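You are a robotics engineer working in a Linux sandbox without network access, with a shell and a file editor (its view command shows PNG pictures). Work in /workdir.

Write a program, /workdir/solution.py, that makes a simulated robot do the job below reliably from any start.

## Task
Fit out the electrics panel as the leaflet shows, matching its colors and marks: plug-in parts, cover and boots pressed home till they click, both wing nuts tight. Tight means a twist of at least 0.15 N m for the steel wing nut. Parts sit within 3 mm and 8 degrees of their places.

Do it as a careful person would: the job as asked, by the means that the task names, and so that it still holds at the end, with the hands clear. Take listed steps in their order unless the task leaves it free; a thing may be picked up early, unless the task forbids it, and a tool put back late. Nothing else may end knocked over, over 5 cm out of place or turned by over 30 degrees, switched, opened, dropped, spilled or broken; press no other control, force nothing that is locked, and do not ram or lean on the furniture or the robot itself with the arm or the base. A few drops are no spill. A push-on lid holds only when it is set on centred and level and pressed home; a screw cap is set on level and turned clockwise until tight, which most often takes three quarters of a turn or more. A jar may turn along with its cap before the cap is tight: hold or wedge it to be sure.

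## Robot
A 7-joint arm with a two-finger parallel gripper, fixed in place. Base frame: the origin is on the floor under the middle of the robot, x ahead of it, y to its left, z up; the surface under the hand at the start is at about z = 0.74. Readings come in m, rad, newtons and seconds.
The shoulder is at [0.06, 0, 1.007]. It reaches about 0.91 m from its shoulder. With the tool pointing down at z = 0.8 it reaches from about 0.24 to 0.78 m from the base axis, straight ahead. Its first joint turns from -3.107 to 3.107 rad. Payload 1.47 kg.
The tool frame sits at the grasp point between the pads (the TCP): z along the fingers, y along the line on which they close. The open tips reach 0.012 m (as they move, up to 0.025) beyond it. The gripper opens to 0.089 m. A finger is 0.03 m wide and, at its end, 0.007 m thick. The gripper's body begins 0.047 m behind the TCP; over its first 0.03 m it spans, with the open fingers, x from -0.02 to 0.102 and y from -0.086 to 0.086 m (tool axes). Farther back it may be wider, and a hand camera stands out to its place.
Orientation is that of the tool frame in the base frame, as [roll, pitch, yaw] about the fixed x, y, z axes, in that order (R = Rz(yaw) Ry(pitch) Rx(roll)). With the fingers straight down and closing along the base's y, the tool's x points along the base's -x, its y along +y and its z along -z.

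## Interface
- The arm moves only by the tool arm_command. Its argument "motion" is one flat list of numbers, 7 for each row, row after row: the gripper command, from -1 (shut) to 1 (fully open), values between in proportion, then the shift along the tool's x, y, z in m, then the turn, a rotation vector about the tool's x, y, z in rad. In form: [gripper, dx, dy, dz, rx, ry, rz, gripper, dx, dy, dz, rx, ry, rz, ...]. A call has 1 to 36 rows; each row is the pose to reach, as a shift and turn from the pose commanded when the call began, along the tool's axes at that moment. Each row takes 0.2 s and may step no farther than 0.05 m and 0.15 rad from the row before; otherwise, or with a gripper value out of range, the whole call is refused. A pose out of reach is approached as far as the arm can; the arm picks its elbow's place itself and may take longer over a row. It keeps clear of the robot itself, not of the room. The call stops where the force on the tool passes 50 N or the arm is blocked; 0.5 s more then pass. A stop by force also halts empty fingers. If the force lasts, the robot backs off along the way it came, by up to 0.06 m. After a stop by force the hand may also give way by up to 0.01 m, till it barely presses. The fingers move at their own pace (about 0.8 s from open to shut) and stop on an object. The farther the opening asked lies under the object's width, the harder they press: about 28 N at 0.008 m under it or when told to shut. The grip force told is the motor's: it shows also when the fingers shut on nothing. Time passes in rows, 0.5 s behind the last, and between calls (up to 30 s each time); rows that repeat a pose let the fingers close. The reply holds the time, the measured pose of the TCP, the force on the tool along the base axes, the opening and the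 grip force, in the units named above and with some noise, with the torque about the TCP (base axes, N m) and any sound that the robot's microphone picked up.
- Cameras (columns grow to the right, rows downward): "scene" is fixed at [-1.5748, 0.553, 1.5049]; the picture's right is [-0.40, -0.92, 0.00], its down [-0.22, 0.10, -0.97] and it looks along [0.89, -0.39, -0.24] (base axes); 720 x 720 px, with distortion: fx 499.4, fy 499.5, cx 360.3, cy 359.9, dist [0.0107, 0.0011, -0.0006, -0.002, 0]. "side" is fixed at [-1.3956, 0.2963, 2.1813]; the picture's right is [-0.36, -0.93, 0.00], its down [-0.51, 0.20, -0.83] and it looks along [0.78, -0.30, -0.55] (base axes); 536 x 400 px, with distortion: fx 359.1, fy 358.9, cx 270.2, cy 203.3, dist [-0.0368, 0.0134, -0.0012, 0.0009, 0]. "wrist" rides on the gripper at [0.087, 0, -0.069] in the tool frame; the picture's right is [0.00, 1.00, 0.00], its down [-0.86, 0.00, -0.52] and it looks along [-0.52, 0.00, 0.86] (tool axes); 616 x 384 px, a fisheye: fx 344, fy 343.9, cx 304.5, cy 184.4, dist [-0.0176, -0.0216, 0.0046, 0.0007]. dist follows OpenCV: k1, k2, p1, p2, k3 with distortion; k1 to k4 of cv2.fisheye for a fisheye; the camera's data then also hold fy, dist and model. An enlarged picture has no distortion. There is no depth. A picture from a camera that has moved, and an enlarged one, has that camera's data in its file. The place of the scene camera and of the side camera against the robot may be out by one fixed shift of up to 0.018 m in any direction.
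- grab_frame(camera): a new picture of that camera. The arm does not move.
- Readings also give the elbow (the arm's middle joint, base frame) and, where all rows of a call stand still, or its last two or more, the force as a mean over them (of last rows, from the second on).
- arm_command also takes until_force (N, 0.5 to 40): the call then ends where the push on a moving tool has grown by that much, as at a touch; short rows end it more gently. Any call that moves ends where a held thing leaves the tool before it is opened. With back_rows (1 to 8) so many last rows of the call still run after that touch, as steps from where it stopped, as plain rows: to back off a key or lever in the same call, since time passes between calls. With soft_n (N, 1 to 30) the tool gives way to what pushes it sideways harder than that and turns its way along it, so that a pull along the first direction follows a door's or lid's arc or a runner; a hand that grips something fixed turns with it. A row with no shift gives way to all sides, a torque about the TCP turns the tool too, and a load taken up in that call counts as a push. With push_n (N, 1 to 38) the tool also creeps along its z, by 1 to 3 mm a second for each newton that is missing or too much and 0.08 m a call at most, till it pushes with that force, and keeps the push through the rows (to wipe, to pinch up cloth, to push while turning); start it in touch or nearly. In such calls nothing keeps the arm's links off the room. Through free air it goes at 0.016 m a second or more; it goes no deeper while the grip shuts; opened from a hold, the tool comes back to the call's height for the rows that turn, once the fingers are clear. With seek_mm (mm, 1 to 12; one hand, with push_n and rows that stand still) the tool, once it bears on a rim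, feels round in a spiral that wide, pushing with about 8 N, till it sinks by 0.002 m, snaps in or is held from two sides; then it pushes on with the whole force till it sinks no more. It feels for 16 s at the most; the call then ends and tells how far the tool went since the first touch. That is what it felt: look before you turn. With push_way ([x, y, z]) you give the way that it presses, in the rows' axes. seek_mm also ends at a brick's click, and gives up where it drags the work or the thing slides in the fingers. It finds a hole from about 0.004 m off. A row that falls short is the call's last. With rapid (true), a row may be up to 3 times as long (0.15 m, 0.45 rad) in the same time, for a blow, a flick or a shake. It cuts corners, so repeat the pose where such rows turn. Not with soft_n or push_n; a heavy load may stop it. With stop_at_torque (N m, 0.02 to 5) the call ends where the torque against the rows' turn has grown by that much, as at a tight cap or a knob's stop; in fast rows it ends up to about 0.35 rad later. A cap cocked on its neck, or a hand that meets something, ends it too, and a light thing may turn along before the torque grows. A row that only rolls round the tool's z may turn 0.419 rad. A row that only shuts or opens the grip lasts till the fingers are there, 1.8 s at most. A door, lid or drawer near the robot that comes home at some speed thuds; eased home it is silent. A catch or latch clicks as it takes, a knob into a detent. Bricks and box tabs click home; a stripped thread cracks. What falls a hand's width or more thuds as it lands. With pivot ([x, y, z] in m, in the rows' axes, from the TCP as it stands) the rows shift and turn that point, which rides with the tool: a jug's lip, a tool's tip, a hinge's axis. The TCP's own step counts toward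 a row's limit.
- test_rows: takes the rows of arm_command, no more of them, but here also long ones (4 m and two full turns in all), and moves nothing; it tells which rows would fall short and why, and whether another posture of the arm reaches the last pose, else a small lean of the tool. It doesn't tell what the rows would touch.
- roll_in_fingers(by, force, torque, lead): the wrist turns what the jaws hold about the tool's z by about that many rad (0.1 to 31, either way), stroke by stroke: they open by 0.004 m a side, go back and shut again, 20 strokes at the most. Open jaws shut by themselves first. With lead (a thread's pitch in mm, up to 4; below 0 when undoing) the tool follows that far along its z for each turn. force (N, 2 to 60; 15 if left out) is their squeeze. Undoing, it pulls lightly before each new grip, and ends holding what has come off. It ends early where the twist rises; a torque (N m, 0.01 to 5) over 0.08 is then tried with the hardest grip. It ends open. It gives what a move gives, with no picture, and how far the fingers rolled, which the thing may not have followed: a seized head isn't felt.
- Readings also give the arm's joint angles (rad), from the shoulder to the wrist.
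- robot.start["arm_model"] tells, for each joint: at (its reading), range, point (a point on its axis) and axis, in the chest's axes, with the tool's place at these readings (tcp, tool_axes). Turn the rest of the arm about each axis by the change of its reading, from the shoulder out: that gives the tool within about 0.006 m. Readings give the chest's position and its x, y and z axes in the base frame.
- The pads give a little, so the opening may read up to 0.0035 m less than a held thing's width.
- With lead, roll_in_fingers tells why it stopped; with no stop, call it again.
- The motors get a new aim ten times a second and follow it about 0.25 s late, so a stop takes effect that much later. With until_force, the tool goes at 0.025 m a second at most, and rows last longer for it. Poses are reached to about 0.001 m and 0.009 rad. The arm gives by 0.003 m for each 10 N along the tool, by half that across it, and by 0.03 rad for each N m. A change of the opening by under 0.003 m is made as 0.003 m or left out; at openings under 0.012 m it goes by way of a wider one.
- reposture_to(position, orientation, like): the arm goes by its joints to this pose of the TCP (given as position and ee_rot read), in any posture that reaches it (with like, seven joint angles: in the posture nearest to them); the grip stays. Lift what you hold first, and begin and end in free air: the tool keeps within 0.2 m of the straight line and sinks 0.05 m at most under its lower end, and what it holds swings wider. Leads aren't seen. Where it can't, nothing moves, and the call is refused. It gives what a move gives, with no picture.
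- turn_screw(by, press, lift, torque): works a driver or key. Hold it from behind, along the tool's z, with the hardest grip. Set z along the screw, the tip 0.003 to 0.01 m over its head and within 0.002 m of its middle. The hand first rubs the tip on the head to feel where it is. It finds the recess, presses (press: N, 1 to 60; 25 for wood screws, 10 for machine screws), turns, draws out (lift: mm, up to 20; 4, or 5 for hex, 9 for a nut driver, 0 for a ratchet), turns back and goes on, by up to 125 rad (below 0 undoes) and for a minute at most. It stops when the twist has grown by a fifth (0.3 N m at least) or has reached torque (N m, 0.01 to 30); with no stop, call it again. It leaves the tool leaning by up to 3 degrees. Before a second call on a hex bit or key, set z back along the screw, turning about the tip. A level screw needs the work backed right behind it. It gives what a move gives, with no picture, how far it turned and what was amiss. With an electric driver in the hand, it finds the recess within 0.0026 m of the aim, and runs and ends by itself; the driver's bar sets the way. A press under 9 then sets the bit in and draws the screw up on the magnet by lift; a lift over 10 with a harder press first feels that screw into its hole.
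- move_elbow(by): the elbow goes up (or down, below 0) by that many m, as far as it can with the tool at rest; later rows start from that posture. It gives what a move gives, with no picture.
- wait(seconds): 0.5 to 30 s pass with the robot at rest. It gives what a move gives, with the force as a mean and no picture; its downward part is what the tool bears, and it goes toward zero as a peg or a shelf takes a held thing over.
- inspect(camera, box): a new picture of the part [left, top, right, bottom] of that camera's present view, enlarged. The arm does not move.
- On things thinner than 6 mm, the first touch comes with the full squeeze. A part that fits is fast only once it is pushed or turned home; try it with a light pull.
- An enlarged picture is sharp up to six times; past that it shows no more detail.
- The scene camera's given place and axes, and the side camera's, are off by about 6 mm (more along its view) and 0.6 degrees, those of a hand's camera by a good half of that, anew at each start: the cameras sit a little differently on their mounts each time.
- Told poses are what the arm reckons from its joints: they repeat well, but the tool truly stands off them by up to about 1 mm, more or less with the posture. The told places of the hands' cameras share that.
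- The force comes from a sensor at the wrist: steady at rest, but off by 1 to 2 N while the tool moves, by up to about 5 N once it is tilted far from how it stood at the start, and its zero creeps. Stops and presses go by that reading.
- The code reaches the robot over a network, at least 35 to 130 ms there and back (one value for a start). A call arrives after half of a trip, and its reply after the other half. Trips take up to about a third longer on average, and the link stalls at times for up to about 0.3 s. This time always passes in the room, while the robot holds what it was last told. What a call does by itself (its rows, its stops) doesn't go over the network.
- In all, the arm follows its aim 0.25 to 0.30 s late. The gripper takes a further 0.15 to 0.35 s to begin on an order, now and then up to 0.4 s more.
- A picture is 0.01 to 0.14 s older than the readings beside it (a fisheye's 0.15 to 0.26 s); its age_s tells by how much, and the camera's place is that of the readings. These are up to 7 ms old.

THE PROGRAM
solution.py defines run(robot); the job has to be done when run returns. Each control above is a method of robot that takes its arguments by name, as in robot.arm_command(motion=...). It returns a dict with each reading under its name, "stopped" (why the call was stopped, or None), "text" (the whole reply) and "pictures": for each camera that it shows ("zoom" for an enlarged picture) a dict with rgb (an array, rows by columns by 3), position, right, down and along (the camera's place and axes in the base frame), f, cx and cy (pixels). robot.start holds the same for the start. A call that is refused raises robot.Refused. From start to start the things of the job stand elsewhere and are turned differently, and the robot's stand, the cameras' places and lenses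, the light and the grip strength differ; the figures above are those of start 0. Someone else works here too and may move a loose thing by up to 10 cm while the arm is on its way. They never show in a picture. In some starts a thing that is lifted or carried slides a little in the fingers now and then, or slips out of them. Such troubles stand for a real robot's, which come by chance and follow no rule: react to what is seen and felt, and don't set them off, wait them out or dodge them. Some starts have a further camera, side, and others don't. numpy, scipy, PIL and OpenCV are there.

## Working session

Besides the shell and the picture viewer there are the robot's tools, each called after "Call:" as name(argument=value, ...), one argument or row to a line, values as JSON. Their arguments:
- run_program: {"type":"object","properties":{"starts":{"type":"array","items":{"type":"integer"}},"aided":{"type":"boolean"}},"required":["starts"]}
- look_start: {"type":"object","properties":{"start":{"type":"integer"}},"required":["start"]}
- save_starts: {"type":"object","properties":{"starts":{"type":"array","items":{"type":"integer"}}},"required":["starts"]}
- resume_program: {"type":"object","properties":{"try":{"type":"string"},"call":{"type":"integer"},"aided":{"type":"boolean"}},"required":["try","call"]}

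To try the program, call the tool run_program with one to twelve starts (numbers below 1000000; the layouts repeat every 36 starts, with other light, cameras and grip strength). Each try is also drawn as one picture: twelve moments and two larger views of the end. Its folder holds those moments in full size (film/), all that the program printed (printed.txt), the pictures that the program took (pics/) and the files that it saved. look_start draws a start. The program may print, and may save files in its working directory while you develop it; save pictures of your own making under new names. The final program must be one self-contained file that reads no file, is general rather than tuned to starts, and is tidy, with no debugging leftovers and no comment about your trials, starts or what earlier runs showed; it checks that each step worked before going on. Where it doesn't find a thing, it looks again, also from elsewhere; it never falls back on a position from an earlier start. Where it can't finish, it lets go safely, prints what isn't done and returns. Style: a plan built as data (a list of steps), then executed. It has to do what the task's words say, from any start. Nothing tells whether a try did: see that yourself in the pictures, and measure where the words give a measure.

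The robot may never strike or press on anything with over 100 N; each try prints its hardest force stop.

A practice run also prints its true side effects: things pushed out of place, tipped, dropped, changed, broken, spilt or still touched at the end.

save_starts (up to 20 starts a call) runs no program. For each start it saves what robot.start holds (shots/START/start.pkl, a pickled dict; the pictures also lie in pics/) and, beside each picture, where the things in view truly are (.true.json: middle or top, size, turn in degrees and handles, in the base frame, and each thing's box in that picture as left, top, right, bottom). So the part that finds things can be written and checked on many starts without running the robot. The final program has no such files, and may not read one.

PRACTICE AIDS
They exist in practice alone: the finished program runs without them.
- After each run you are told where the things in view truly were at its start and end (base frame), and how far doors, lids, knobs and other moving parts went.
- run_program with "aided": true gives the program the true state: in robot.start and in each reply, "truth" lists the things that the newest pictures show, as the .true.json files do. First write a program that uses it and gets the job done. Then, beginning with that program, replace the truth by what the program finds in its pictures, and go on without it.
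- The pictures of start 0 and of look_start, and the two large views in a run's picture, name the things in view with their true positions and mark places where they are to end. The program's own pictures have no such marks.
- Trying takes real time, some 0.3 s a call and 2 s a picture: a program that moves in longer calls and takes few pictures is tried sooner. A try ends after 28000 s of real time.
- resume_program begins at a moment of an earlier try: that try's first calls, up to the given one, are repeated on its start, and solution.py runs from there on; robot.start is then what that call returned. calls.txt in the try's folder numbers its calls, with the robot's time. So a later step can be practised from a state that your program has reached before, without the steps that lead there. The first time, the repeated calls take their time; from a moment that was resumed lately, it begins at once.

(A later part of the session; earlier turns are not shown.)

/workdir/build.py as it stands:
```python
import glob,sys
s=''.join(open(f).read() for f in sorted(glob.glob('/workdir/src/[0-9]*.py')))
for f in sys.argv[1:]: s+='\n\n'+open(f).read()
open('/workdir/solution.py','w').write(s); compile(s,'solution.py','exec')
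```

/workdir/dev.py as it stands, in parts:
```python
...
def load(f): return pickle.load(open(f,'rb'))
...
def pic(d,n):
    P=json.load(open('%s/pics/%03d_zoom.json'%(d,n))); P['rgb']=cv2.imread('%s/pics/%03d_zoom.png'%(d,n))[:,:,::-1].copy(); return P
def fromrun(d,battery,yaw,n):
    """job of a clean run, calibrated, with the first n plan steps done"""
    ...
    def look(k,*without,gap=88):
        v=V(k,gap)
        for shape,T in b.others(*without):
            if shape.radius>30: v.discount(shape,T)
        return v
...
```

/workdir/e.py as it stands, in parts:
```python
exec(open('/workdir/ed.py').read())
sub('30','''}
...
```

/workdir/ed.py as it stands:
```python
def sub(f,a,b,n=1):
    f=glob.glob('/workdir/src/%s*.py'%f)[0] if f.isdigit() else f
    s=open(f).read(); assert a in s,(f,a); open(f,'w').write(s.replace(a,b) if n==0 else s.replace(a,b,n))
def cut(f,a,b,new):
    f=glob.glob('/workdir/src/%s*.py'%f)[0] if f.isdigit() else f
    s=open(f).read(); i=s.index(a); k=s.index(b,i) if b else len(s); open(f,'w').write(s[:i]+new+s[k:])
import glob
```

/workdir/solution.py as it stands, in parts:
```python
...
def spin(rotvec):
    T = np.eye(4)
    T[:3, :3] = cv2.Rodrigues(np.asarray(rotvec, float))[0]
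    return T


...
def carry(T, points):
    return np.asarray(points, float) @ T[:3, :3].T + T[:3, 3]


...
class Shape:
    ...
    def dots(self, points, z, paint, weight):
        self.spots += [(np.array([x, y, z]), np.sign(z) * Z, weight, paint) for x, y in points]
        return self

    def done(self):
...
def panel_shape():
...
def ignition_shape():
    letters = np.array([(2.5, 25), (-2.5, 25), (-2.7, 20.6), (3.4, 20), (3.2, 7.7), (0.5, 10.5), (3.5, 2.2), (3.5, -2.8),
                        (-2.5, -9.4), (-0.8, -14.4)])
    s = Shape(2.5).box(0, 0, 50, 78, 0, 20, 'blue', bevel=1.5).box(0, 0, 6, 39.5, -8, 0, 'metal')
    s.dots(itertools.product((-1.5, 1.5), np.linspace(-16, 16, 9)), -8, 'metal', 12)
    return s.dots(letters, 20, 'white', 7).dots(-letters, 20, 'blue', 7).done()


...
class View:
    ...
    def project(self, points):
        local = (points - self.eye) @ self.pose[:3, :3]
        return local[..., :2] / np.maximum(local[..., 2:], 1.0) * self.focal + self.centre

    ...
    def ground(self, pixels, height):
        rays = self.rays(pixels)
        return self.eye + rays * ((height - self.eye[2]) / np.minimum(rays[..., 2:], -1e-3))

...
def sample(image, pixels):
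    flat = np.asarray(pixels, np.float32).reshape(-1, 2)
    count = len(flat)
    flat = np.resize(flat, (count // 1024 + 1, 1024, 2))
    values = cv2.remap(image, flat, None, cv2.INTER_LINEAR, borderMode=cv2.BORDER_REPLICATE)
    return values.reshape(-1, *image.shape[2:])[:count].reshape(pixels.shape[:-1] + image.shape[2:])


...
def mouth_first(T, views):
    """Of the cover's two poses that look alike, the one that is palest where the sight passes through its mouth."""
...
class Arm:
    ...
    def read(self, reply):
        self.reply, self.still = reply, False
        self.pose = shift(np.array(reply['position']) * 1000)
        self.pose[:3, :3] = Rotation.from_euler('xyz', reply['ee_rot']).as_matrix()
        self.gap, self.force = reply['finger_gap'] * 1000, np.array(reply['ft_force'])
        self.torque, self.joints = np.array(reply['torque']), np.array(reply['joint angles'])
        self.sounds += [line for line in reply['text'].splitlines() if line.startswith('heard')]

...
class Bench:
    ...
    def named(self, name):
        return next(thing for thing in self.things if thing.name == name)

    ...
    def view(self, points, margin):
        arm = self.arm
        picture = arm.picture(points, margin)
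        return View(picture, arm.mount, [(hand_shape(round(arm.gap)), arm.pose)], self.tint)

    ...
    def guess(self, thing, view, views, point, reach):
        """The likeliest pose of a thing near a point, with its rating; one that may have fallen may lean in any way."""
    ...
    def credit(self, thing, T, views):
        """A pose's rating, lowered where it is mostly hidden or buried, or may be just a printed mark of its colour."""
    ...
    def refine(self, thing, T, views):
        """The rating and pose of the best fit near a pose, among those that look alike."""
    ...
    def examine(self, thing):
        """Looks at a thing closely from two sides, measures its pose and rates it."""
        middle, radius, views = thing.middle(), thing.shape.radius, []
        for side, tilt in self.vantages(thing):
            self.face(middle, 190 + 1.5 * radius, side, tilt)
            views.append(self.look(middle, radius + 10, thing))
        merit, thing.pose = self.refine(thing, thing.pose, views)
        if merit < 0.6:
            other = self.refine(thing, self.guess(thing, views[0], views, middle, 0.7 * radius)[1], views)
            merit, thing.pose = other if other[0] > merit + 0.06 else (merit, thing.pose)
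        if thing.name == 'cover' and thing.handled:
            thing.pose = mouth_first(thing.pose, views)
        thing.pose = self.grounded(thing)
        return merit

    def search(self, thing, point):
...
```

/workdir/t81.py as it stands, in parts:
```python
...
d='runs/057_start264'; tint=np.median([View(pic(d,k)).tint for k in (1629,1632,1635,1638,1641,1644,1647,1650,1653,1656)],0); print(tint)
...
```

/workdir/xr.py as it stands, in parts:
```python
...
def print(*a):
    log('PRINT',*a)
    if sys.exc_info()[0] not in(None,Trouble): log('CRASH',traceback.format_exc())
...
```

```bash
cd /workdir; cat pk.py ls_.py; ls runs/063_start290/pics/*_zoom.png | sed 's/.*\///;s/_zoom.png//' | sort -n | head -90 | tr '\n' ' '; sed -n '/^def fromrun/,/^def /p' dev.py; sed -n '/^class Shape/,/^def /p' solution.py
```

```text
# pk.py RUNDIR n n n: sheet of overlay pictures vNNNN.jpg (or own pics)
import sys,cv2,numpy as np,os
d=sys.argv[1]; ims=[]
for k in sys.argv[2:]:
    f='%s/v%04d.jpg'%(d,int(k)); im=cv2.imread(f) if os.path.exists(f) else cv2.imread('%s/pics/%03d_zoom.png'%(d,int(k)))[::-1,::-1]
    im=cv2.resize(im,(320,320),interpolation=cv2.INTER_AREA); cv2.putText(im,k,(3,20),0,0.7,(0,255,255),2); ims.append(im)
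c=min(4,len(ims))
while len(ims)%c: ims.append(ims[0]*0)
cv2.imwrite('/workdir/m.png',np.vstack([np.hstack(ims[k:k+c]) for k in range(0,len(ims),c)]))
# ls_.py RUNDIR t0 t1: the pictures taken between these sim times (picture:call@time)
import sys,os,re,glob
d=sys.argv[1]; t0,t1=map(float,sys.argv[2:4]); out=[]
pics=sorted(int(os.path.basename(f).split('_')[0]) for f in glob.glob(d+'/pics/*_zoom.png'))
calls=[l.split()[:4] for l in open(d+'/calls.txt') if l.split()[3]=='inspect']
for p,(n,t,_,c) in zip(pics,calls):
    if t0<=float(t)<=t1: out.append('%d:%s@%d'%(p,n,float(t)))
print(len(pics),len(calls)); print(' '.join(out))
003 007 010 014 018 023 026 030 033 037 040 044 048 051 055 058 062 066 070 075 083 092 095 099 102 107 118 119 141 145 150 162 163 190 194 199 208 209 218 221 226 237 238 263 266 271 282 283 310 313 318 329 330 352 355 358 361 366 375 376 384 387 391 401 402 410 413 417 427 428 444 447 451 454 458 465 466 474 477 480 490 491 499 502 506 515 516 533 536 539 def fromrun(d,battery,yaw,n):
    """job of a clean run, calibrated, with the first n plan steps done"""
    j=Job(type('R',(),dict(start=load('shots/%s/start.pkl'%d.split('start')[1]),Refused=KeyError))); a,b=j.arm,j.bench
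    ns=sorted(int(os.path.basename(f).split('_')[0]) for f in glob.glob(d+'/pics/*_zoom.png'))
    def V(k,gap=88):
        P=pic(d,k); tool=camera_pose(P)@inverse(a.seat); v=View(P,a.mount,[(hand_shape(gap),tool)],b.tint); v.tool=tool; return v
    b.panel.pose=shift(*battery,740)@spin(yaw*DEG*Z)@shift(0,-95,0); fingers=[]
    for k,g in zip(ns[5:7],(24,70)):
        v=V(k); v.cover=[]; fingers.append((v,hand_shape(g),v.tool,None))
    b.measure([V(k) for k in ns[1:5]],fingers); b.tint=np.median([V(k).tint for k in ns[7:17]],0)
    b.things+=[Thing(x) for x in ALL]+[Thing('leaflet',b.panel.pose@shift(320,0,0))]
    for s in PLAN[:n]:
        if isinstance(s,Fit):
            t=next(t for t in b.things if t.name==s.part and not t.fixed); t.pose=j.seat(s); t.fixed=t.handled=True
    def look(k,*without,gap=88):
        v=V(k,gap)
        for shape,T in b.others(*without):
            if shape.radius>30: v.discount(shape,T)
        return v
    j.look=look; return j
def upto(f,n):
class Shape:
    """A rigid thing made of convex prisms: its edges, painted faces and bounding boxes."""

    def __init__(self, step):
        self.step = step
        self.edges, self.spots, self.solids, self.cases, self.corners = [], [], [], [], []

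    def _line(self, at, a, b, side, face, radius=0.0, kind=0, inset=0.8):
        length = np.linalg.norm(b - a)
        if length < 1.2:
            return
        inset = min(inset + radius * (kind == 0), length / 2)
        count = max(1, round((length - 2 * inset) / self.step))
        along = (b - a) / length
        for s in inset + (np.arange(count) + 0.5) / count * (length - 2 * inset):
            axes = [at[:3, :3] @ v for v in (along, side, face)]
            self.edges.append([*carry(at, a + along * s), *np.ravel(axes), radius, kind])

    def _paint(self, at, corners, normal, paint):
        if paint is None:
            return
        middle = corners.mean(0)
        area = np.linalg.norm(cross(corners, np.roll(corners, -1, 0)).sum(0)) / 2
        points = [middle] + [middle + 0.62 * (c - middle) for c in corners[::1 + len(corners) // 7]]
        for point in points:
            self.spots.append((carry(at, point), at[:3, :3] @ normal, area ** 0.7 / len(points), paint))

    def prism(self, outline, low, high, paint=None, bevel=0.0, foot=None, at=np.eye(4), radius=0.0, seen=True):
        outline = np.column_stack([outline, np.zeros(len(outline))])
        following = np.roll(outline, -1, 0)
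        sides, foot = unit(cross(following - outline, Z)), bevel if foot is None else foot
        for a, b, side, before in zip(outline, following, sides, np.roll(sides, 1, 0)):
            if not seen:
                break
            for z, face, rounding in ((high - bevel, Z, bevel), (low + foot, -Z, foot)):
                lift = z * Z - rounding * side
                self._line(at, a + lift, b + lift, side, face, rounding, inset=0.0 if radius else 0.8)
            if not radius:
                corner = a - bevel * (side + before) / (1 + side @ before)
                self._line(at, corner + low * Z, corner + high * Z, side, before, bevel)
            wall = np.array([a + low * Z, b + low * Z, b + high * Z, a + high * Z])
            self._paint(at, wall, side, paint)
        if radius and seen:
            for kind in (1, -1):
                middle = outline.mean(0)
                self._line(at, middle + (low + foot) * Z, middle + (high - bevel) * Z, Z, Z, radius, kind)
        self._paint(at, outline + high * Z, Z, paint)
        self._paint(at, outline + low * Z, -Z, paint)
        normals = np.vstack([sides, Z, -Z]) @ at[:3, :3].T
        offsets = np.r_[(sides * outline).sum(1), high, -low] + normals @ at[:3, 3]
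        self.solids.append(np.column_stack([normals, offsets - 0.45 * bevel - 0.05]))
        points = np.vstack([outline + low * Z, outline + high * Z])
        self.corners.append(carry(at, points))
        least, most = points.min(0), points.max(0)
        self.cases.append((carry(at, (least + most) / 2), at[:3, :3], (most - least) / 2))
        return self

    def box(self, x, y, length, width, low, high, paint=None, **options):
        return self.prism(rectangle(x, y, length, width), low, high, paint, **options)

    def cylinder(self, x, y, radius, low, high, paint=None, **options):
        count = 24 if radius > 6 else 12
        outline = ring(radius * (1 + 3 / count ** 2), count) + (x, y)
        return self.prism(outline, low, high, paint, radius=radius, **options)

    def cap(self, height):
        """Gives the last prism a chamfered top, which takes room but shows no edges of its own."""
        centre, axes, halves = self.cases.pop()
        self.cases.append((centre + height / 2 * Z, axes, halves + height / 2 * Z))
        return self

    def mark(self, outline, z, paint=None, at=np.eye(4)):
        outline = np.column_stack([outline, np.full(len(outline), z)])
        for a, b in zip(outline, np.roll(outline, -1, 0)):
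            self._line(at, a, b, Z, Z, inset=0.3)
        low, high = np.sort(carry(at, [outline.min(0) - 0.5, outline.max(0) + 0.5]), axis=0)
        self.spots = [spot for spot in self.spots if (spot[0] < low).any() or (spot[0] > high).any()]
        self._paint(at, outline + 0.1 * Z, Z, paint)
        return self

    def patch(self, outline, z, paint, at=np.eye(4)):
        self._paint(at, np.column_stack([outline, np.full(len(outline), z)]), Z, paint)
        return self

    def dots(self, points, z, paint, weight):
        self.spots += [(np.array([x, y, z]), np.sign(z) * Z, weight, paint) for x, y in points]
        return self

    def done(self):
        self.planes = np.vstack(self.solids)
        self.first_plane = np.cumsum([0] + [len(s) for s in self.solids[:-1]])
        self.edges = np.array(self.edges).reshape(-1, 14)
        self.hull = np.vstack(self.corners)
        self.middle = (self.hull.min(0) + self.hull.max(0)) / 2
        self.radius = np.linalg.norm(self.hull - self.middle, axis=1).max()
        self.cases = tuple(np.array(column) for column in zip(*self.cases))
        self.spots = tuple(np.array(column) for column in zip(*self.spots))
        return self

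    def contains(self, T, points):
        outside = carry(inverse(T), points) @ self.planes[:, :3].T - self.planes[:, 3]
        return (np.maximum.reduceat(outside, self.first_plane, axis=1) < 0).any(1)

    def hides(self, T, points, eye):
        """Which points this shape, at pose T, hides from the eye."""
        back = inverse(T)
        normals, offsets = self.planes[:, :3], self.planes[:, 3]
        start = carry(back, points) @ normals.T - offsets
        end = normals @ carry(back, eye) - offsets
        with np.errstate(divide='ignore', invalid='ignore'):
            crossing = start / (start - end)
        enter = np.where(start > 0, np.where(end < 0, crossing, 2.0), 0.0)
        leave = np.where((start <= 0) & (end > 0), crossing, 1.0)
        enter = np.maximum.reduceat(enter, self.first_plane, axis=1)
        return (enter < np.minimum.reduceat(leave, self.first_plane, axis=1)).any(1)

    def unhidden(self, T, points, eye, others):
        free = ~self.hides(T, points, eye)
        centres = np.array([pose[:3, :3] @ shape.middle + pose[:3, 3] for shape, pose in others]).reshape(-1, 3)
        gaps = np.linalg.norm(cross(centres - eye, unit(carry(T, self.middle) - eye)), axis=1) - self.radius
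        for gap, (shape, pose) in zip(gaps, others):
            if gap < shape.radius:
                free &= ~shape.hides(pose, points, eye)
        return free

    def faces(self, T, eye, others=()):
        """Painted points that the eye sees, with their weights and paints."""
        point, normal, weight, paint = self.spots
        facing = (normal * unit(carry(inverse(T), eye) - point)).sum(1)
        keep = np.flatnonzero(facing > 0.2)
        keep = keep[self.unhidden(T, carry(T, point + 0.2 * normal)[keep], eye, others)]
        return carry(T, point[keep]), (weight * facing)[keep], paint[keep]

    def outline(self, T, eye, others=()):
        """Points and directions of the edges that the eye sees, and which of them are silhouette."""
        edges = self.edges
        point, along, side, face = (edges[:, i:i + 3] for i in (0, 3, 6, 9))
        radius, kind = edges[:, 12:13], edges[:, 13]
        sight = unit(carry(inverse(T), eye) - point)
        front, top = (side * sight).sum(1) > 0.06, (face * sight).sum(1) > 0.06
        outward = unit(cross(along, sight))
        outward *= np.where(kind != 0, kind, np.sign((outward * (side + face)).sum(1)))[:, None]
        crease = front & top & (kind == 0)
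        outward[crease] = unit(side + face)[crease]
        keep = front | top | (kind != 0)
        point = (point + radius * outward)[keep]
        probe = carry(T, point + 0.15 * outward[keep] + 0.3 * sight[keep])
        free = self.unhidden(T, probe, eye, others)
        return carry(T, point[free]), along[keep][free] @ T[:3, :3].T, ~crease[keep][free]


# ---------------------------------------------------------------- the kit (mm)

DECK, RACK_TOP, RIB, ROD_TOP, CHAMFER = 26.0, 15.0, 15.0, 111.0, 0.9
FUSES = ('green', 'red', 'yellow', 'beige', 'blue', 'white')
ALONG_X, ALONG_Y = frame(X, -Y), frame(Y, X)
RELAY_BLADES = ((8, 0, ALONG_Y), (0, 8.4, ALONG_X), (0, -8.4, ALONG_X), (-8.4, 0, ALONG_X))
FLASHER_BLADES = ((-8, 0, ALONG_Y), (2, 8.4, ALONG_X), (2, -8.4, ALONG_X))
FUSE_BLADES = ((4.6, 0, ALONG_X), (-4.6, 0, ALONG_X))
WING = np.array([(5.5, 1.5), (10.1, 2.9), (15.9, 8.3), (16.8, 13.1), (14.4, 16.8), (10.4, 16.2), (5.7, 9)])


def panel_shape():
```

```bash
cd /workdir; python3 pk.py runs/063_start290 75 83 92 95 99 102 107 118 141 145 150 162; sed -n 556,559p solution.py; sed -n '/^class View/,/^def /p' solution.py; sed -n '/^def mouth_first/,/^def /p' solution.py; sed -n '/    def credit/,/    def refine/p' solution.py;  sed -n '/    def locate/,/^# ---/p' solution.py; grep -n "refine(\|lookalikes\|examine(" solution.py
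```

```text
    'ignition unit': Kind(ignition_shape(), 'blue', rolled(18, -18, 0),
                          across(OVER_X, 50, 30, 2, 18, lean=60) + across(OVER_Y, 78, 30, 2, 18), rolled(90, -90, 180),
                          guises=2, steady=5, aliases=[shift(20 * Z) @ FLIPPED[0]]),
    'cover': Kind(Shape(2.5).box(0, 0, 34, 123, 0, 23.4, 'clear', bevel=0.5).done(), 'clear', UPRIGHT, cover_holds(), rolled(90),
class View:
    """An undistorted picture with the pose of the camera that took it."""

    def __init__(self, picture, mount=np.eye(4), cover=(), tint=None):
        self.rgb = np.asarray(picture['rgb'], np.uint8)
        self.tint = tint if tint is not None else table_tint(self.rgb)
        self.told = camera_pose(picture)
        self.focal, self.centre = picture['f'], np.array([picture['cx'], picture['cy']])
        self.cover = list(cover)
        self.layers = {}
        self.lines = np.full((*self.rgb.shape[:2], 2), 100, np.uint8)
        self.remount(mount)

    def remount(self, mount):
        self.pose = self.told @ mount
        self.eye = self.pose[:3, 3]

    def project(self, points):
        local = (points - self.eye) @ self.pose[:3, :3]
        return local[..., :2] / np.maximum(local[..., 2:], 1.0) * self.focal + self.centre

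    def rays(self, pixels):
        flat = (np.asarray(pixels, float) - self.centre) / self.focal
        return np.concatenate([flat, np.ones_like(flat[..., :1])], -1) @ self.pose[:3, :3].T

    def ground(self, pixels, height):
        rays = self.rays(pixels)
        return self.eye + rays * ((height - self.eye[2]) / np.minimum(rays[..., 2:], -1e-3))

    def scale(self, point):
        """Pixels to the millimetre at a point."""
        return self.focal / max((point - self.eye) @ self.pose[:3, 2], 1.0)

    def holds(self, pixels, border=2):
        size = np.array(self.rgb.shape[1::-1])
        return ((pixels > border) & (pixels < size - 1 - border)).all(-1)

    def slopes(self, pixels, blur):
        """Colour gradients at some pixels; the root evens them out between dark and bright things."""
        blur = 2 ** (round(2 * np.log2(np.clip(blur, 1, 12))) / 2)
        stride = round(blur / 1.25)
        if blur not in self.layers:
            soft = cv2.GaussianBlur(16 * np.sqrt(self.rgb + np.float32(8)), (0, 0), blur)
            self.layers[blur] = [np.rint(cv2.Sobel(soft, cv2.CV_32F, *d)[::stride, ::stride] * 16 * blur).astype(np.int16)
                                 for d in ((1, 0), (0, 1))]
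        return [sample(layer, pixels / stride) / np.float32(128) for layer in self.layers[blur]]

    def likeness(self, paint):
        """How near each pixel comes to a paint, and nearer than to its rival, from 0 to 250."""
        if paint not in self.layers:
            colour, hue, light, gloss = PAINTS[paint]
            pure = tone(np.array(colour))
            glare = (tone(np.array(PAINTS['white'][0])) - pure) * (1, 1, 0)
            root = np.linalg.cholesky(np.linalg.inv(np.diag([hue, hue, light]) ** 2 + np.outer(glare, glare) * 0.2 ** 2)).T / 2
            off, glare = cv2.transform(self.tones(), np.column_stack([root, -root @ pure])), np.float32(root @ glare)
            if gloss:
                off -= np.clip(off @ glare / (glare @ glare), *gloss)[..., None] * glare
            self.layers[paint] = np.rint(250 / (1 + cv2.transform(off * off, np.ones((1, 3)))) ** 2).astype(np.uint8)
            if paint in RIVALS:
                self.layers[paint] = cv2.subtract(self.layers[paint], self.likeness(RIVALS[paint]))
        return self.layers[paint]

    def tones(self):
        if 'tone' not in self.layers:
            self.layers['tone'] = tone(cv2.GaussianBlur(self.rgb / np.float32(self.tint), (0, 0), 1.0)).astype(np.float16)
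        return self.layers['tone'].astype(np.float32)

    def contrast(self, pixels, normals, blur):
        """Strength of the edges that cross the normals at these pixels."""
        dx, dy = self.slopes(pixels, blur)
        nx, ny = normals[..., :1].astype(np.float32), normals[..., 1:].astype(np.float32)
        across, along = (np.sqrt(np.einsum('...i,...i', v, v)) for v in (dx * nx + dy * ny, dy * nx - dx * ny))
        return np.maximum(across - 1.5 * along, 0)

    def busyness(self, scale):
        """How near each pixel is to edges that no known thing accounts for, from 0 to 250."""
        if 'busy' not in self.layers:
            pixels = np.dstack(np.meshgrid(*(np.arange(0, size, 2) for size in self.rgb.shape[1::-1])))
            strength = sum((slope ** 2).sum(-1) for slope in self.slopes(pixels, 0.5 * scale))
            fresh = strength / (strength + 30) * (self.lines[::2, ::2] == 100).all(-1)
            near = np.clip(cv2.GaussianBlur(np.float32(fresh), (0, 0), 1.5 * scale) / 0.3, 0, 1)
            self.layers['busy'] = cv2.resize(np.uint8(250 * near ** 2), self.rgb.shape[1::-1])
        return self.layers['busy']

    def discount(self, shape, T, others=()):
        """Notes where a known thing's edges run, so that they don't speak for another."""
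        points, pixels, normals, _ = self.edges(shape, T, others)
        for point, pixel, (x, y) in zip(points, pixels, normals):
            scale = self.scale(point)
            ends = np.rint(pixel + np.outer((1, -1), (y, -x)) * scale * shape.step / 2).astype(int).tolist()
            cv2.line(self.lines, *ends, (200 * x * x, 100 + 200 * x * y), int(min(2 * scale, 4 + scale)) + 1)

    def novelty(self, pixels, normals):
        x, y = normals.T
        alike = np.einsum('...i,...i', sample(self.lines, pixels) / 100 - 1, np.column_stack([x * x - y * y, 2 * x * y]))
        return 1 - 0.75 * np.clip(alike, 0, 1) ** 4

    def edges(self, shape, T, others=()):
        points, along, outer = shape.outline(T, self.eye, [*self.cover, *others])
        pixels = self.project(points)
        tangent = unit(self.project(points + 0.1 * along) - pixels)
        keep = self.holds(pixels, 4)
        return points[keep], pixels[keep], (tangent[:, ::-1] * (1, -1))[keep], outer[keep]


def sample(image, pixels):
def mouth_first(T, views):
    """Of the cover's two poses that look alike, the one that is palest where the sight passes through its mouth."""
    points = carry(T, list(itertools.product(np.linspace(-15, 15, 9), np.linspace(-59, 59, 25), np.linspace(1.5, 22, 7))))
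    other = T @ shift(23.4 * Z) @ FLIPPED[0]
    walls = [1.0 * COVER_MOUTH.hides(other, 2 * points - v.eye, v.eye) - COVER_MOUTH.hides(T, 2 * points - v.eye, v.eye)
             for v in views]
    blueness = [sample(v.tones(), v.project(points)) @ (-1, 1, 0) for v in views]
    return T if np.corrcoef(np.ravel(walls), np.ravel(blueness))[0, 1] > -0.1 * T[2, 2] else other


def align(kind, T, view, reach, others=()):
    def credit(self, thing, T, views):
        """A pose's rating, lowered where it is mostly hidden or buried, or may be just a printed mark of its colour."""
        kind, others = thing.kind, self.others(thing)
        marks = np.vstack([carry(other.pose, other.shape.spots[0][other.shape.spots[3] == kind.paint])
                           for other in self.known(thing) if other.fixed and other.kind.paint != kind.paint])
        body = carry(T, kind.shape.spots[0][kind.shape.spots[3] == kind.paint].mean(0))
        printed = (np.linalg.norm((marks - body) * (1, 1, 0.15), axis=1) < 5.6).any()
        odds = exposure(kind.shape, T, views, others) * (0.4 if self.buried(thing, T) else 1.0) * (0.6 if printed else 1.0)
        return odds * rating(kind, T, views, others)

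    def overlook(self):
        """Pictures of the whole table from above."""
        views = []
        for k, y in enumerate((-440, -220, 0, 220, 440)):
            for x in (-120, 130)[::1 if k % 2 else -1]:
                point = carry(self.panel.pose, (x, y, 0))
                self.face(point, 520, heading(point), 0)
                views.append(self.look(point, 165))
        return views

    def survey(self, groups):
        """Finds all things, one group after the other, and looks closely at those in doubt."""
        self.things = [self.panel]
        views, doubtful = self.overlook(), []
        self.tint = np.median([view.tint for view in views], axis=0)
        for view in views:
            view.tint = self.tint
        self.things += [Thing('leaflet', find_leaflet(self.panel.pose, views)), Thing('rest')]
        for names in groups:
            self.things += [Thing(name) for name in names]
            doubtful += self.take_stock(self.things[-len(names):], views)
            if 'bar' in names:
                self.infer_rest()
        for thing in doubtful:
            with contextlib.suppress(Trouble):
                self.locate(thing)

    def infer_rest(self):
        """The wooden rest is mostly hidden, but the pad and the bar on it tell where it is."""
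        pad, bar = self.named('pad').pose, self.named('bar').pose
        if pad is None or bar is None:
            raise Trouble('the pad and the bar are not to be seen')
        side = np.sign(pad[:3, 1] @ (pad - bar)[:3, 3])
        self.named('rest').pose = frame(level(heading(side * pad[:3, 1])), Z, np.r_[pad[:2, 3], self.table()])

    def refine(self, thing, T, views):
    def locate(self, thing):
        """Makes sure of where a thing lies, settling for a faint likeness only when there is no better one."""
        thing.lose()
        seen = []
        for T in self.leads(thing):
            if any(apart(T, other)[0] < 3 and apart(T, other)[1] < 0.3 for _, other in seen):
                continue
            thing.pose = T
            merit = self.examine(thing)
            seen.append((merit, thing.pose))
            stray = np.linalg.norm(thing.middle() - carry(T, thing.shape.middle))
            expected = T is thing.last and stray < max(5, thing.shape.radius / 5)
            if merit > (thing.enough if expected else max(thing.enough, LIKELY) if T is thing.last else SURE):
                return
            thing.pose = None
        faint = [(merit * 0.7 ** sum(apart(T, old)[0] < 10 for old in thing.guesses), merit, T)
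                 for merit, T in seen if merit > FAINT]
        if not faint:
            raise Trouble(f'the {thing.name} is nowhere to be seen')
        _, merit, thing.pose = ranked(faint)[0]
        thing.guesses.append(thing.pose)
        thing.enough = 0.85 * merit


# ---------------------------------------------------------------- choosing grips
506:    def lookalikes(self, T):
1503:    def refine(self, thing, T, views):
1507:        starts = [(pose, (3, 3, 3, 8, 8, 8), 0.0) for pose in (T, *kind.lookalikes(rough))]
1526:    def examine(self, thing):
1532:        merit, thing.pose = self.refine(thing, thing.pose, views)
1534:            other = self.refine(thing, self.guess(thing, views[0], views, middle, 0.7 * radius)[1], views)
1568:            merit = self.examine(thing)
2275:            home = bench.examine(thing) > SURE and abs(self.height(thing, step)) < 2.5
```

View /workdir/m.png

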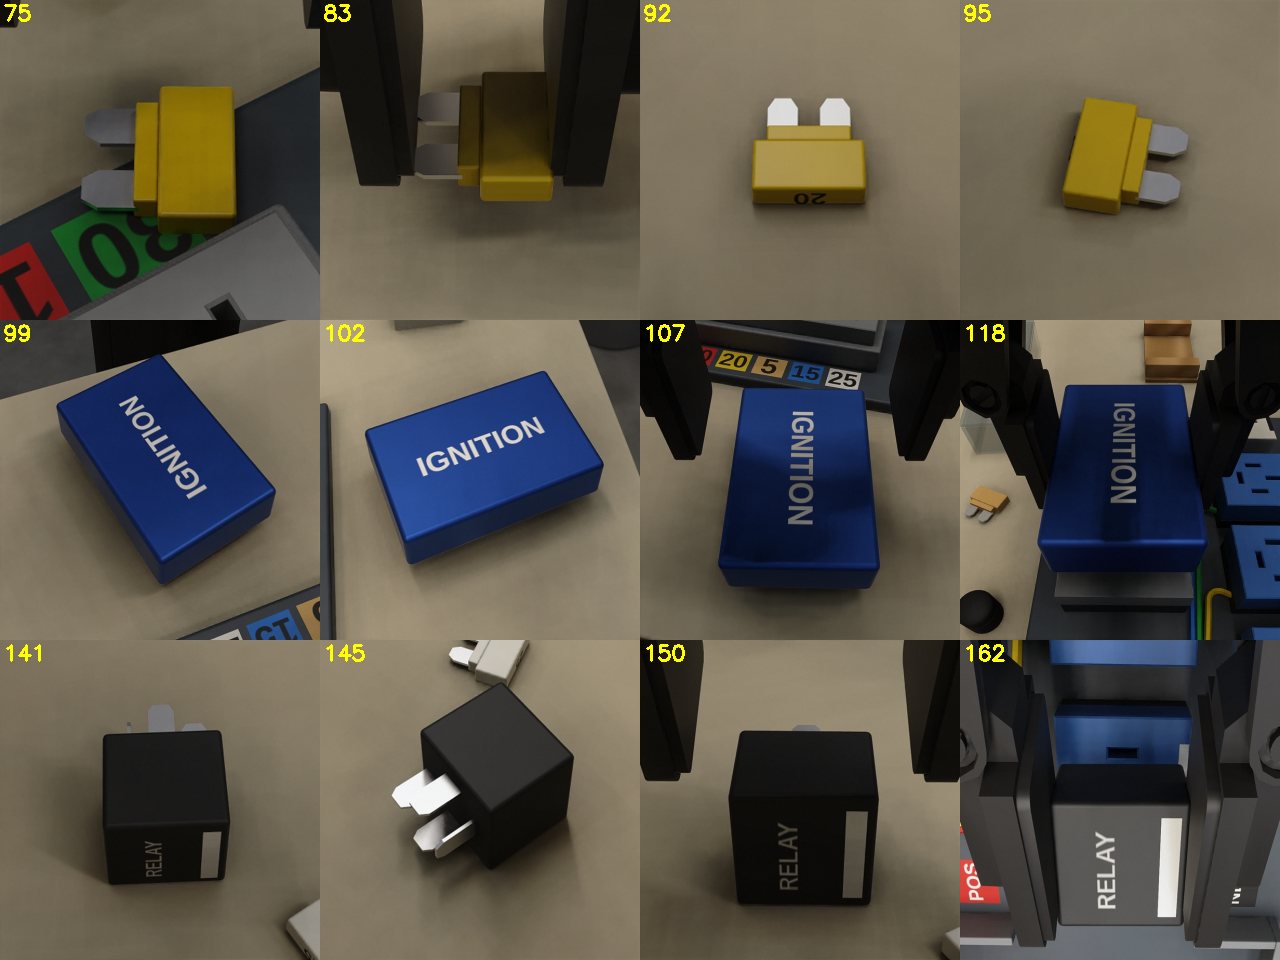

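Call:
save_starts(
  starts=[287,288,289,290,291,292,293,294],
)

```text
shots/287: start.pkl, pics/000_scene.true.json, pics/000_wrist.true.json, pics/000_side.true.json
shots/288: start.pkl, pics/000_scene.true.json, pics/000_wrist.true.json, pics/000_side.true.json
shots/289: start.pkl, pics/000_scene.true.json, pics/000_wrist.true.json, pics/000_side.true.json
shots/290: start.pkl, pics/000_scene.true.json, pics/000_wrist.true.json, pics/000_side.true.json
shots/291: start.pkl, pics/000_scene.true.json, pics/000_wrist.true.json, pics/000_side.true.json
shots/292: start.pkl, pics/000_scene.true.json, pics/000_wrist.true.json, pics/000_side.true.json
shots/293: start.pkl, pics/000_scene.true.json, pics/000_wrist.true.json, pics/000_side.true.json
shots/294: start.pkl, pics/000_scene.true.json, pics/000_wrist.true.json, pics/000_side.true.json
```

```bash
cd /workdir; cat > t80.py <<'E'
exec(open('/workdir/dev.py').read())
import sys,pickle
R={287:(470,13,0),288:(324,482,45),289:(470,62,0),290:(324,411,45),291:(431,447,45),292:(324,482,45),293:(430,376,45),294:(471,62,0)}
L=np.array([(2.5, 25), (-2.5, 25), (-2.7, 20.6), (3.4, 20), (3.2, 7.7), (0.5, 10.5), (3.5, 2.2), (3.5, -2.8),(-2.5, -9.4), (-0.8, -14.4)]); L=np.c_[L,np.full(10,20.)]
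out=[]
for s in map(int,sys.argv[1:]):
    bx,by,yaw=R[s]; d='runs/063_start%d'%s
    j=fromrun(d,(bx,by),yaw,0); b=j.bench
    ns=sorted(int(os.path.basename(f).split('_')[0]) for f in glob.glob(d+'/pics/*_zoom.png'))[17:90]
    def blue(k):
        im=cv2.imread(d+'/pics/%03d_zoom.png'%k)[208:408,208:408].astype(int); return ((im[...,0]>2*im[...,2])&(im[...,0]>30)).mean()>0.5
    ks=next((a,c) for a,c in zip(ns,ns[1:]) if blue(a) and blue(c))
    t=b.named('ignition unit'); vs=[j.look(k,t) for k in ks]
    p=vs[0].ground(np.array([308.,308.]),755)
    m,T=b.refine(t,b.guess(t,vs[0],vs,p,35)[1],vs)
    F=T@spin(np.pi*Z)
    pale=[int(np.mean([sample(v.rgb,v.project(carry(P,L)))[:,0] for v in vs])) for P in (T,F)]
    print(s,ks,round(m,3),'credit',[round(b.credit(t,P,vs),3) for P in (T,F)],'pale',pale,'tilt',T[2,:3].round(2),flush=True)
    gx,gy=np.meshgrid(np.arange(8,-8.01,-0.25),np.arange(32,-32.01,-0.25),indexing='ij'); G=np.stack([gx,gy,gx*0+20],-1).reshape(-1,3)
    P=T if pale[0]>pale[1] else F
    ims=[sample(v.rgb,v.project(carry(P,G))).reshape(*gx.shape,3).astype(np.uint8).copy() for v in vs]
    pickle.dump(ims,open('/tmp/ign%d.pkl'%s,'wb'))
E
(timeout 100 python3 t80.py 290 287 288 289 & timeout 100 python3 t80.py 291 292 293 294; wait) 2>&1 | tail -20
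python3 - <<'E'
import pickle,glob,cv2,numpy as np
L=[(2.5, 25), (-2.5, 25), (-2.7, 20.6), (3.4, 20), (3.2, 7.7), (0.5, 10.5), (3.5, 2.2), (3.5, -2.8),(-2.5, -9.4), (-0.8, -14.4)]
rows=[]
for f in sorted(glob.glob('/tmp/ign*.pkl')):
    r=[]
    for im in pickle.load(open(f,'rb')):
        im=cv2.resize(im[...,::-1],None,fx=2,fy=2)
        for x,y in L:
            cv2.circle(im,(int((32-y)*8),int((8-x)*8)),2,(0,0,255),-1); cv2.circle(im,(int((32+y)*8),int((8+x)*8)),2,(0,255,0),-1)
        cv2.putText(im,f[8:11],(2,14),0,0.5,(0,255,255),1); r.append(im)
    rows.append(np.hstack(r))
cv2.imwrite('/workdir/m.png',np.vstack(rows))
E
sed -n '/^def sample/,/^def /p' solution.py
```

```text
291 (68, 72) 0.757 credit [np.float64(0.707), np.float64(0.69)] pale [111, 67] tilt [-0. -0.  1.]
290 (99, 102) 0.705 credit [np.float64(0.655), np.float64(0.654)] pale [84, 78] tilt [0. 0. 1.]
292 (157, 161) 0.756 credit [np.float64(0.756), np.float64(0.693)] pale [155, 116] tilt [0.35 0.   0.94]
287 (66, 70) 0.777 credit [np.float64(0.727), np.float64(0.697)] pale [156, 56] tilt [-0.  0.  1.]
293 (130, 134) 0.56 credit [np.float64(0.56), np.float64(0.537)] pale [103, 116] tilt [ 0.31 -0.01  0.95]
288 (67, 71) 0.692 credit [np.float64(0.642), np.float64(0.623)] pale [119, 58] tilt [-0. -0.  1.]
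289 (136, 140) 0.63 credit [np.float64(0.63), np.float64(0.581)] pale [155, 30] tilt [0.31 0.   0.95]
294 (66, 70) 0.767 credit [np.float64(0.717), np.float64(0.704)] pale [126, 97] tilt [ 0. -0.  1.]
def sample(image, pixels):
    flat = np.asarray(pixels, np.float32).reshape(-1, 2)
    count = len(flat)
    flat = np.resize(flat, (count // 1024 + 1, 1024, 2))
    values = cv2.remap(image, flat, None, cv2.INTER_LINEAR, borderMode=cv2.BORDER_REPLICATE)
    return values.reshape(-1, *image.shape[2:])[:count].reshape(pixels.shape[:-1] + image.shape[2:])


def match_edges(view, shape, T, reach, others=()):
```

View /workdir/m.png

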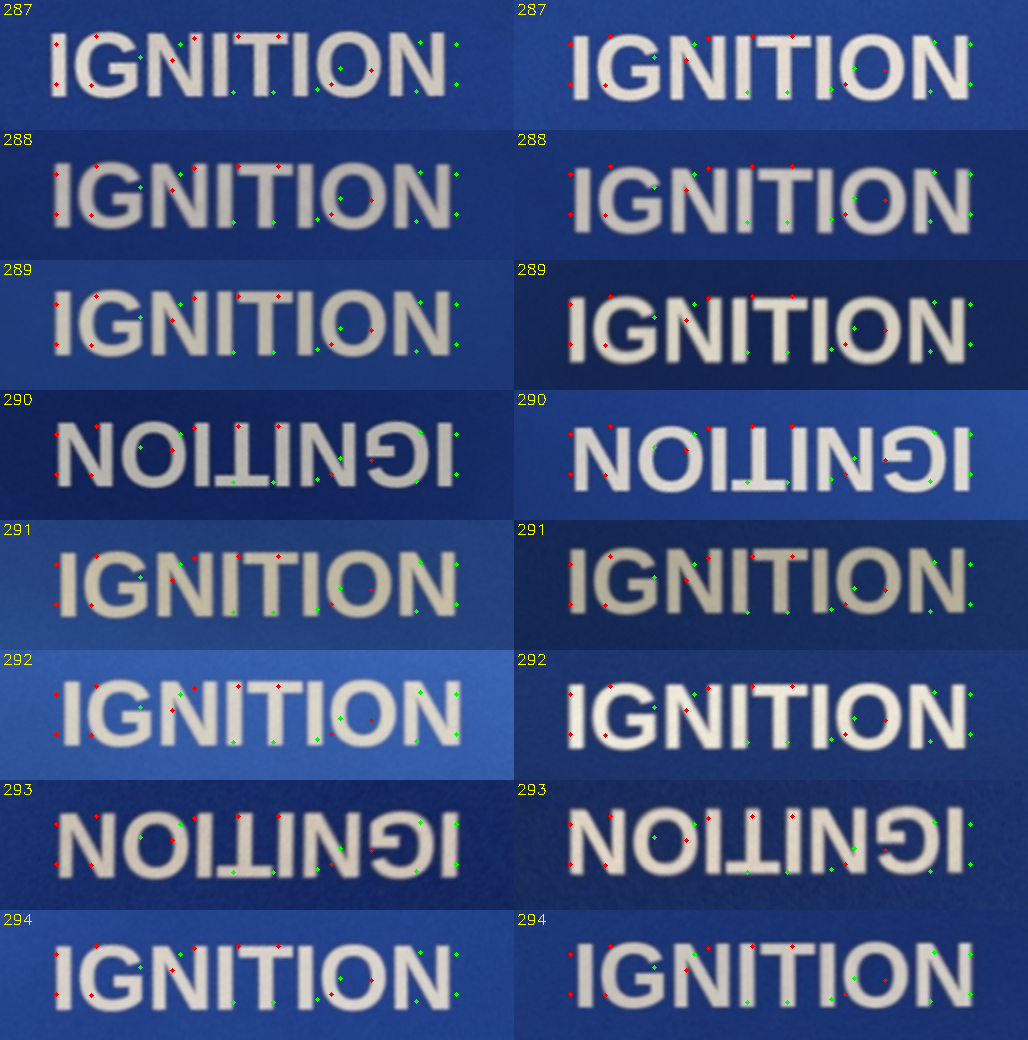

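```bash
cd /workdir; cp -r src src_bak15; python3 - <<'E'
import pickle,cv2,numpy as np
ref=pickle.load(open('/tmp/ign289.pkl','rb'))[0][...,0].astype(np.float32)
ref=(ref-np.median(ref))/(np.percentile(ref,97)-np.median(ref))
ys,xs=np.nonzero(ref>0.5); cx,cy=(xs.min()+xs.max())/2,(ys.min()+ys.max())/2
crop=cv2.getRectSubPix(ref,(200,32),(cx,cy)); bits=cv2.resize(crop,(100,8),interpolation=cv2.INTER_AREA)>0.5
rows=[''.join('#' if b else ' ' for b in r) for r in bits]; print('\n'.join(rows))
exec(open('/workdir/ed.py').read())
sub('20',"""    letters = np.array([(2.5, 25), (-2.5, 25), (-2.7, 20.6), (3.4, 20), (3.2, 7.7), (0.5, 10.5), (3.5, 2.2), (3.5, -2.8),
                        (-2.5, -9.4), (-0.8, -14.4)])
""","")
sub('20',"""    s.dots(itertools.product((-1.5, 1.5), np.linspace(-16, 16, 9)), -8, 'metal', 12)
    return s.dots(letters, 20, 'white', 7).dots(-letters, 20, 'blue', 7).done()
""","""    return s.dots(itertools.product((-1.5, 1.5), np.linspace(-16, 16, 9)), -8, 'metal', 12).done()
""")
sub('20',"\n\n\ndef panel_shape():","\n# The ignition unit's lettering, in cells 1 mm high and 0.5 mm wide.\nLETTERING = (\n"+''.join("    '%s',\n"%r for r in rows)+")\n\n\ndef panel_shape():")
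import glob
f=[g for g in glob.glob('src/*.py') if 'def mouth_first' in open(g).read()][0][4:6]
sub(f,"def align(kind, T, view, reach, others=()):",'''def legible(T, views):
    """Of the ignition unit's two poses that look alike, the one in which its lettering reads the right way up."""
    word = np.float32([[cell == '#' for cell in row] for row in LETTERING]).repeat(2, axis=0)
    top = np.array([[(x, y, 20) for y in np.arange(30, -30, -0.5)] for x in np.arange(8, -8, -0.5)])

    def agreement(pose):
        reds = [np.float32(sample(view.rgb, view.project(carry(pose, top)))[..., 0]) for view in views]
        return sum(cv2.matchTemplate(red, word, cv2.TM_CCOEFF_NORMED).max() for red in reds)

    return max((T, T @ spin(np.pi * Z)), key=agreement)


def align(kind, T, view, reach, others=()):''')
sub('50',"""            thing.pose = mouth_first(thing.pose, views)
""","""            thing.pose = mouth_first(thing.pose, views)
        if thing.name == 'ignition unit':
            thing.pose = legible(thing.pose, views)
""")
s=open('t80.py').read()
a=s.index("    F=T@spin"); 
s=s[:a]+'''    T=legible(T,vs); assert np.allclose(legible(T@spin(np.pi*Z),vs),T)
    word=np.float32([[c=='#' for c in r] for r in LETTERING]).repeat(2,axis=0); top=np.array([[(x,y,20) for y in np.arange(30,-30,-0.5)] for x in np.arange(8,-8,-0.5)])
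    sc=[[round(float(cv2.matchTemplate(np.float32(sample(v.rgb,v.project(carry(P,top)))[...,0]),word,cv2.TM_CCOEFF_NORMED).max()),2) for v in vs] for P in (T,T@spin(np.pi*Z))]
    print(s,round(m,3),'flipped',round(b.credit(t,T@t.kind.aliases[0],vs),3),sc,T[2,:3].round(2),flush=True)
    pickle.dump([sample(v.rgb,v.project(carry(T,top))) for v in vs],open('/tmp/ign%d.pkl'%s,'wb'))
'''
open('t81.py','w').write(s)
E
python3 build.py; head -5 dev.py; (timeout 100 python3 t81.py 290 287 288 289 & timeout 100 python3 t81.py 291 292 293 294; wait) 2>&1 | tail -20
python3 - <<'E'
import pickle,glob,cv2,numpy as np
cv2.imwrite('/workdir/m.png',cv2.resize(np.vstack([np.hstack(pickle.load(open(f,'rb'))) for f in sorted(glob.glob('/tmp/ign*.pkl'))])[...,::-1],None,fx=2,fy=2))
E
awk 'length>130' solution.py; diff clean_063.py solution.py; sed -n '/    def relocate/,/    def enter/p' solution.py | head -40
```

```text
 ####     ##########     #####      ###  ####  #############  ###      #########      ####      ### 
 ####   #####   ######   ######    ####  ####      #####      ###    #####   #####    #####     ### 
 ####  ####              #######   ####  ####       ###       ###   ###        ####   ######    ### 
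 ####  ###               ### ####  ####  ####       ###       ###  ####         ###   ### ###   ### 
 ####  ###     #######   ###   ### ####  ####       ###       ###  ####         ###   ###  #### ### 
 ####  ####        ###   ###    #######  ####       ###       ###   ###        ####   ###   ####### 
 ####   #####     ####   ###     ######  ####       ###       ###    ####    #####    ###    ###### 
 ####     ###########    ###      #####  ####       ###       ###     ##########      ###      #### 
import glob,pickle,sys,time
for _f in sorted(glob.glob('/workdir/src/[0-9]*.py')): exec(compile(open(_f).read(),_f,'exec'))
np.set_printoptions(precision=2,suppress=True,linewidth=160)
def load(f): return pickle.load(open(f,'rb'))
def overlay(v,items,others=(),gain=1):
290 0.748 flipped 0.428 [[0.87, 0.88], [0.46, 0.38]] [-0. -0.  1.]
291 0.803 flipped 0.484 [[0.82, 0.79], [0.45, 0.3]] [-0. -0.  1.]
287 0.814 flipped 0.458 [[0.88, 0.85], [0.32, 0.43]] [-0.  0.  1.]
292 0.787 flipped 0.513 [[0.84, 0.82], [0.45, 0.3]] [0.35 0.   0.94]
288 0.722 flipped 0.401 [[0.86, 0.86], [0.31, 0.46]] [-0. -0.  1.]
293 0.574 flipped 0.34 [[0.84, 0.82], [0.35, 0.45]] [ 0.31 -0.01  0.95]
289 0.642 flipped 0.42 [[0.88, 0.82], [0.32, 0.31]] [0.31 0.   0.95]
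294 0.807 flipped 0.498 [[0.85, 0.82], [0.31, 0.42]] [ 0. -0.  1.]
268a269,279
> # The ignition unit's lettering, in cells 1 mm high and 0.5 mm wide.
> LETTERING = (
>     ' ####     ##########     #####      ###  ####  #############  ###      #########      ####      ### ',
>     ' ####   #####   ######   ######    ####  ####      #####      ###    #####   #####    #####     ### ',
>     ' ####  ####              #######   ####  ####       ###       ###   ###        ####   ######    ### ',
>     ' ####  ###               ### ####  ####  ####       ###       ###  ####         ###   ### ###   ### ',
>     ' ####  ###     #######   ###   ### ####  ####       ###       ###  ####         ###   ###  #### ### ',
>     ' ####  ####        ###   ###    #######  ####       ###       ###   ###        ####   ###   ####### ',
>     ' ####   #####     ####   ###     ######  ####       ###       ###    ####    #####    ###    ###### ',
>     ' ####     ###########    ###      #####  ####       ###       ###     ##########      ###      #### ',
> )
330,331d340
<     letters = np.array([(2.5, 25), (-2.5, 25), (-2.7, 20.6), (3.4, 20), (3.2, 7.7), (0.5, 10.5), (3.5, 2.2), (3.5, -2.8),
<                         (-2.5, -9.4), (-0.8, -14.4)])
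333,334c342
<     s.dots(itertools.product((-1.5, 1.5), np.linspace(-16, 16, 9)), -8, 'metal', 12)
<     return s.dots(letters, 20, 'white', 7).dots(-letters, 20, 'blue', 7).done()
---
>     return s.dots(itertools.product((-1.5, 1.5), np.linspace(-16, 16, 9)), -8, 'metal', 12).done()
894a903,914
> def legible(T, views):
>     """Of the ignition unit's two poses that look alike, the one in which its lettering reads the right way up."""
>     word = np.float32([[cell == '#' for cell in row] for row in LETTERING]).repeat(2, axis=0)
>     top = np.array([[(x, y, 20) for y in np.arange(30, -30, -0.5)] for x in np.arange(8, -8, -0.5)])
> 
>     def agreement(pose):
>         reds = [np.float32(sample(view.rgb, view.project(carry(pose, top)))[..., 0]) for view in views]
>         return sum(cv2.matchTemplate(red, word, cv2.TM_CCOEFF_NORMED).max() for red in reds)
> 
>     return max((T, T @ spin(np.pi * Z)), key=agreement)
> 
> 
1537a1558,1559
>         if thing.name == 'ignition unit':
>             thing.pose = legible(thing.pose, views)
    def relocate(self, thing, move):
        """Brings a part to a halt, and finds out how it has come to lie there."""
        if isinstance(move, Drag):
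            self.drag(thing, move)
        else:
            self.take(thing, move)
            self.lay(move.spot)
        self.bench.locate(thing)

    def press(self, thing, seat, depth):
        """Presses on the top of a part with shut fingers; tells whether it clicked or lies at home."""
        arm, bench = self.arm, self.bench
        top, obstacles = carry(seat, thing.shape.hull[:, 2].max() * Z), bench.obstacles(thing)
        goals = [hand_pose(top + fingertip(2) * Z, heading(seat[:3, 0]) + k * np.pi / 2, lean * DEG)
                 for lean in (0, 10, -10) for k in range(4)]
        goal = next((T for T in goals if clearance(moved(hand_boxes(2), T), obstacles)[0] > 0.5
                     and arm.chain.reaches(raised(T, HOVER), T)), None)
        if goal is None:
            raise Trouble(f'there is no way to press the {thing.name}')
        arm.grip(0)
        arm.travel(raised(goal, 24), bench.obstacles())
        arm.line(raised(goal, 16))
        proud = arm.touch(raised(goal, -3), 4) - 3
        if not -2 < proud < depth - 0.4:
            raise Trouble(f'the {thing.name} does not stand in its seat')
        clicked = arm.push(goal[2, 3] - 2.5, MOST_PUSH)
        arm.line(raised(goal, HOVER))
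        return clicked or proud < 1

    def recover(self):
        """Gets the hand empty and clear of things."""
        arm, thing = self.arm, self.load
        arm.aim = arm.pose
        if thing is not None and thing.fixed:
            return self.release(RELEASE)
        if thing is not None:
            thing.haunts.insert(0, arm.pose[:3, 3])
        if arm.pose[2, 3] < self.bench.table() + 170:
            arm.line(shift(HOVER * way_up(arm.aim)) @ arm.aim, step=12)
        if thing is not None and arm.gripping():
```

View /workdir/m.png

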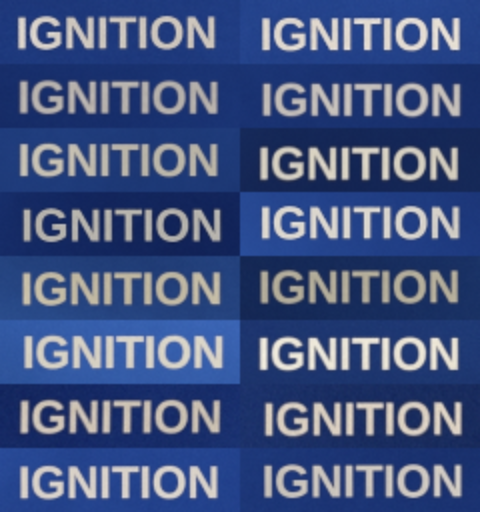

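```bash
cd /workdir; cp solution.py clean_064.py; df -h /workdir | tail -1
```

```text
/dev/vda        252G   17G   65G  21% /
```

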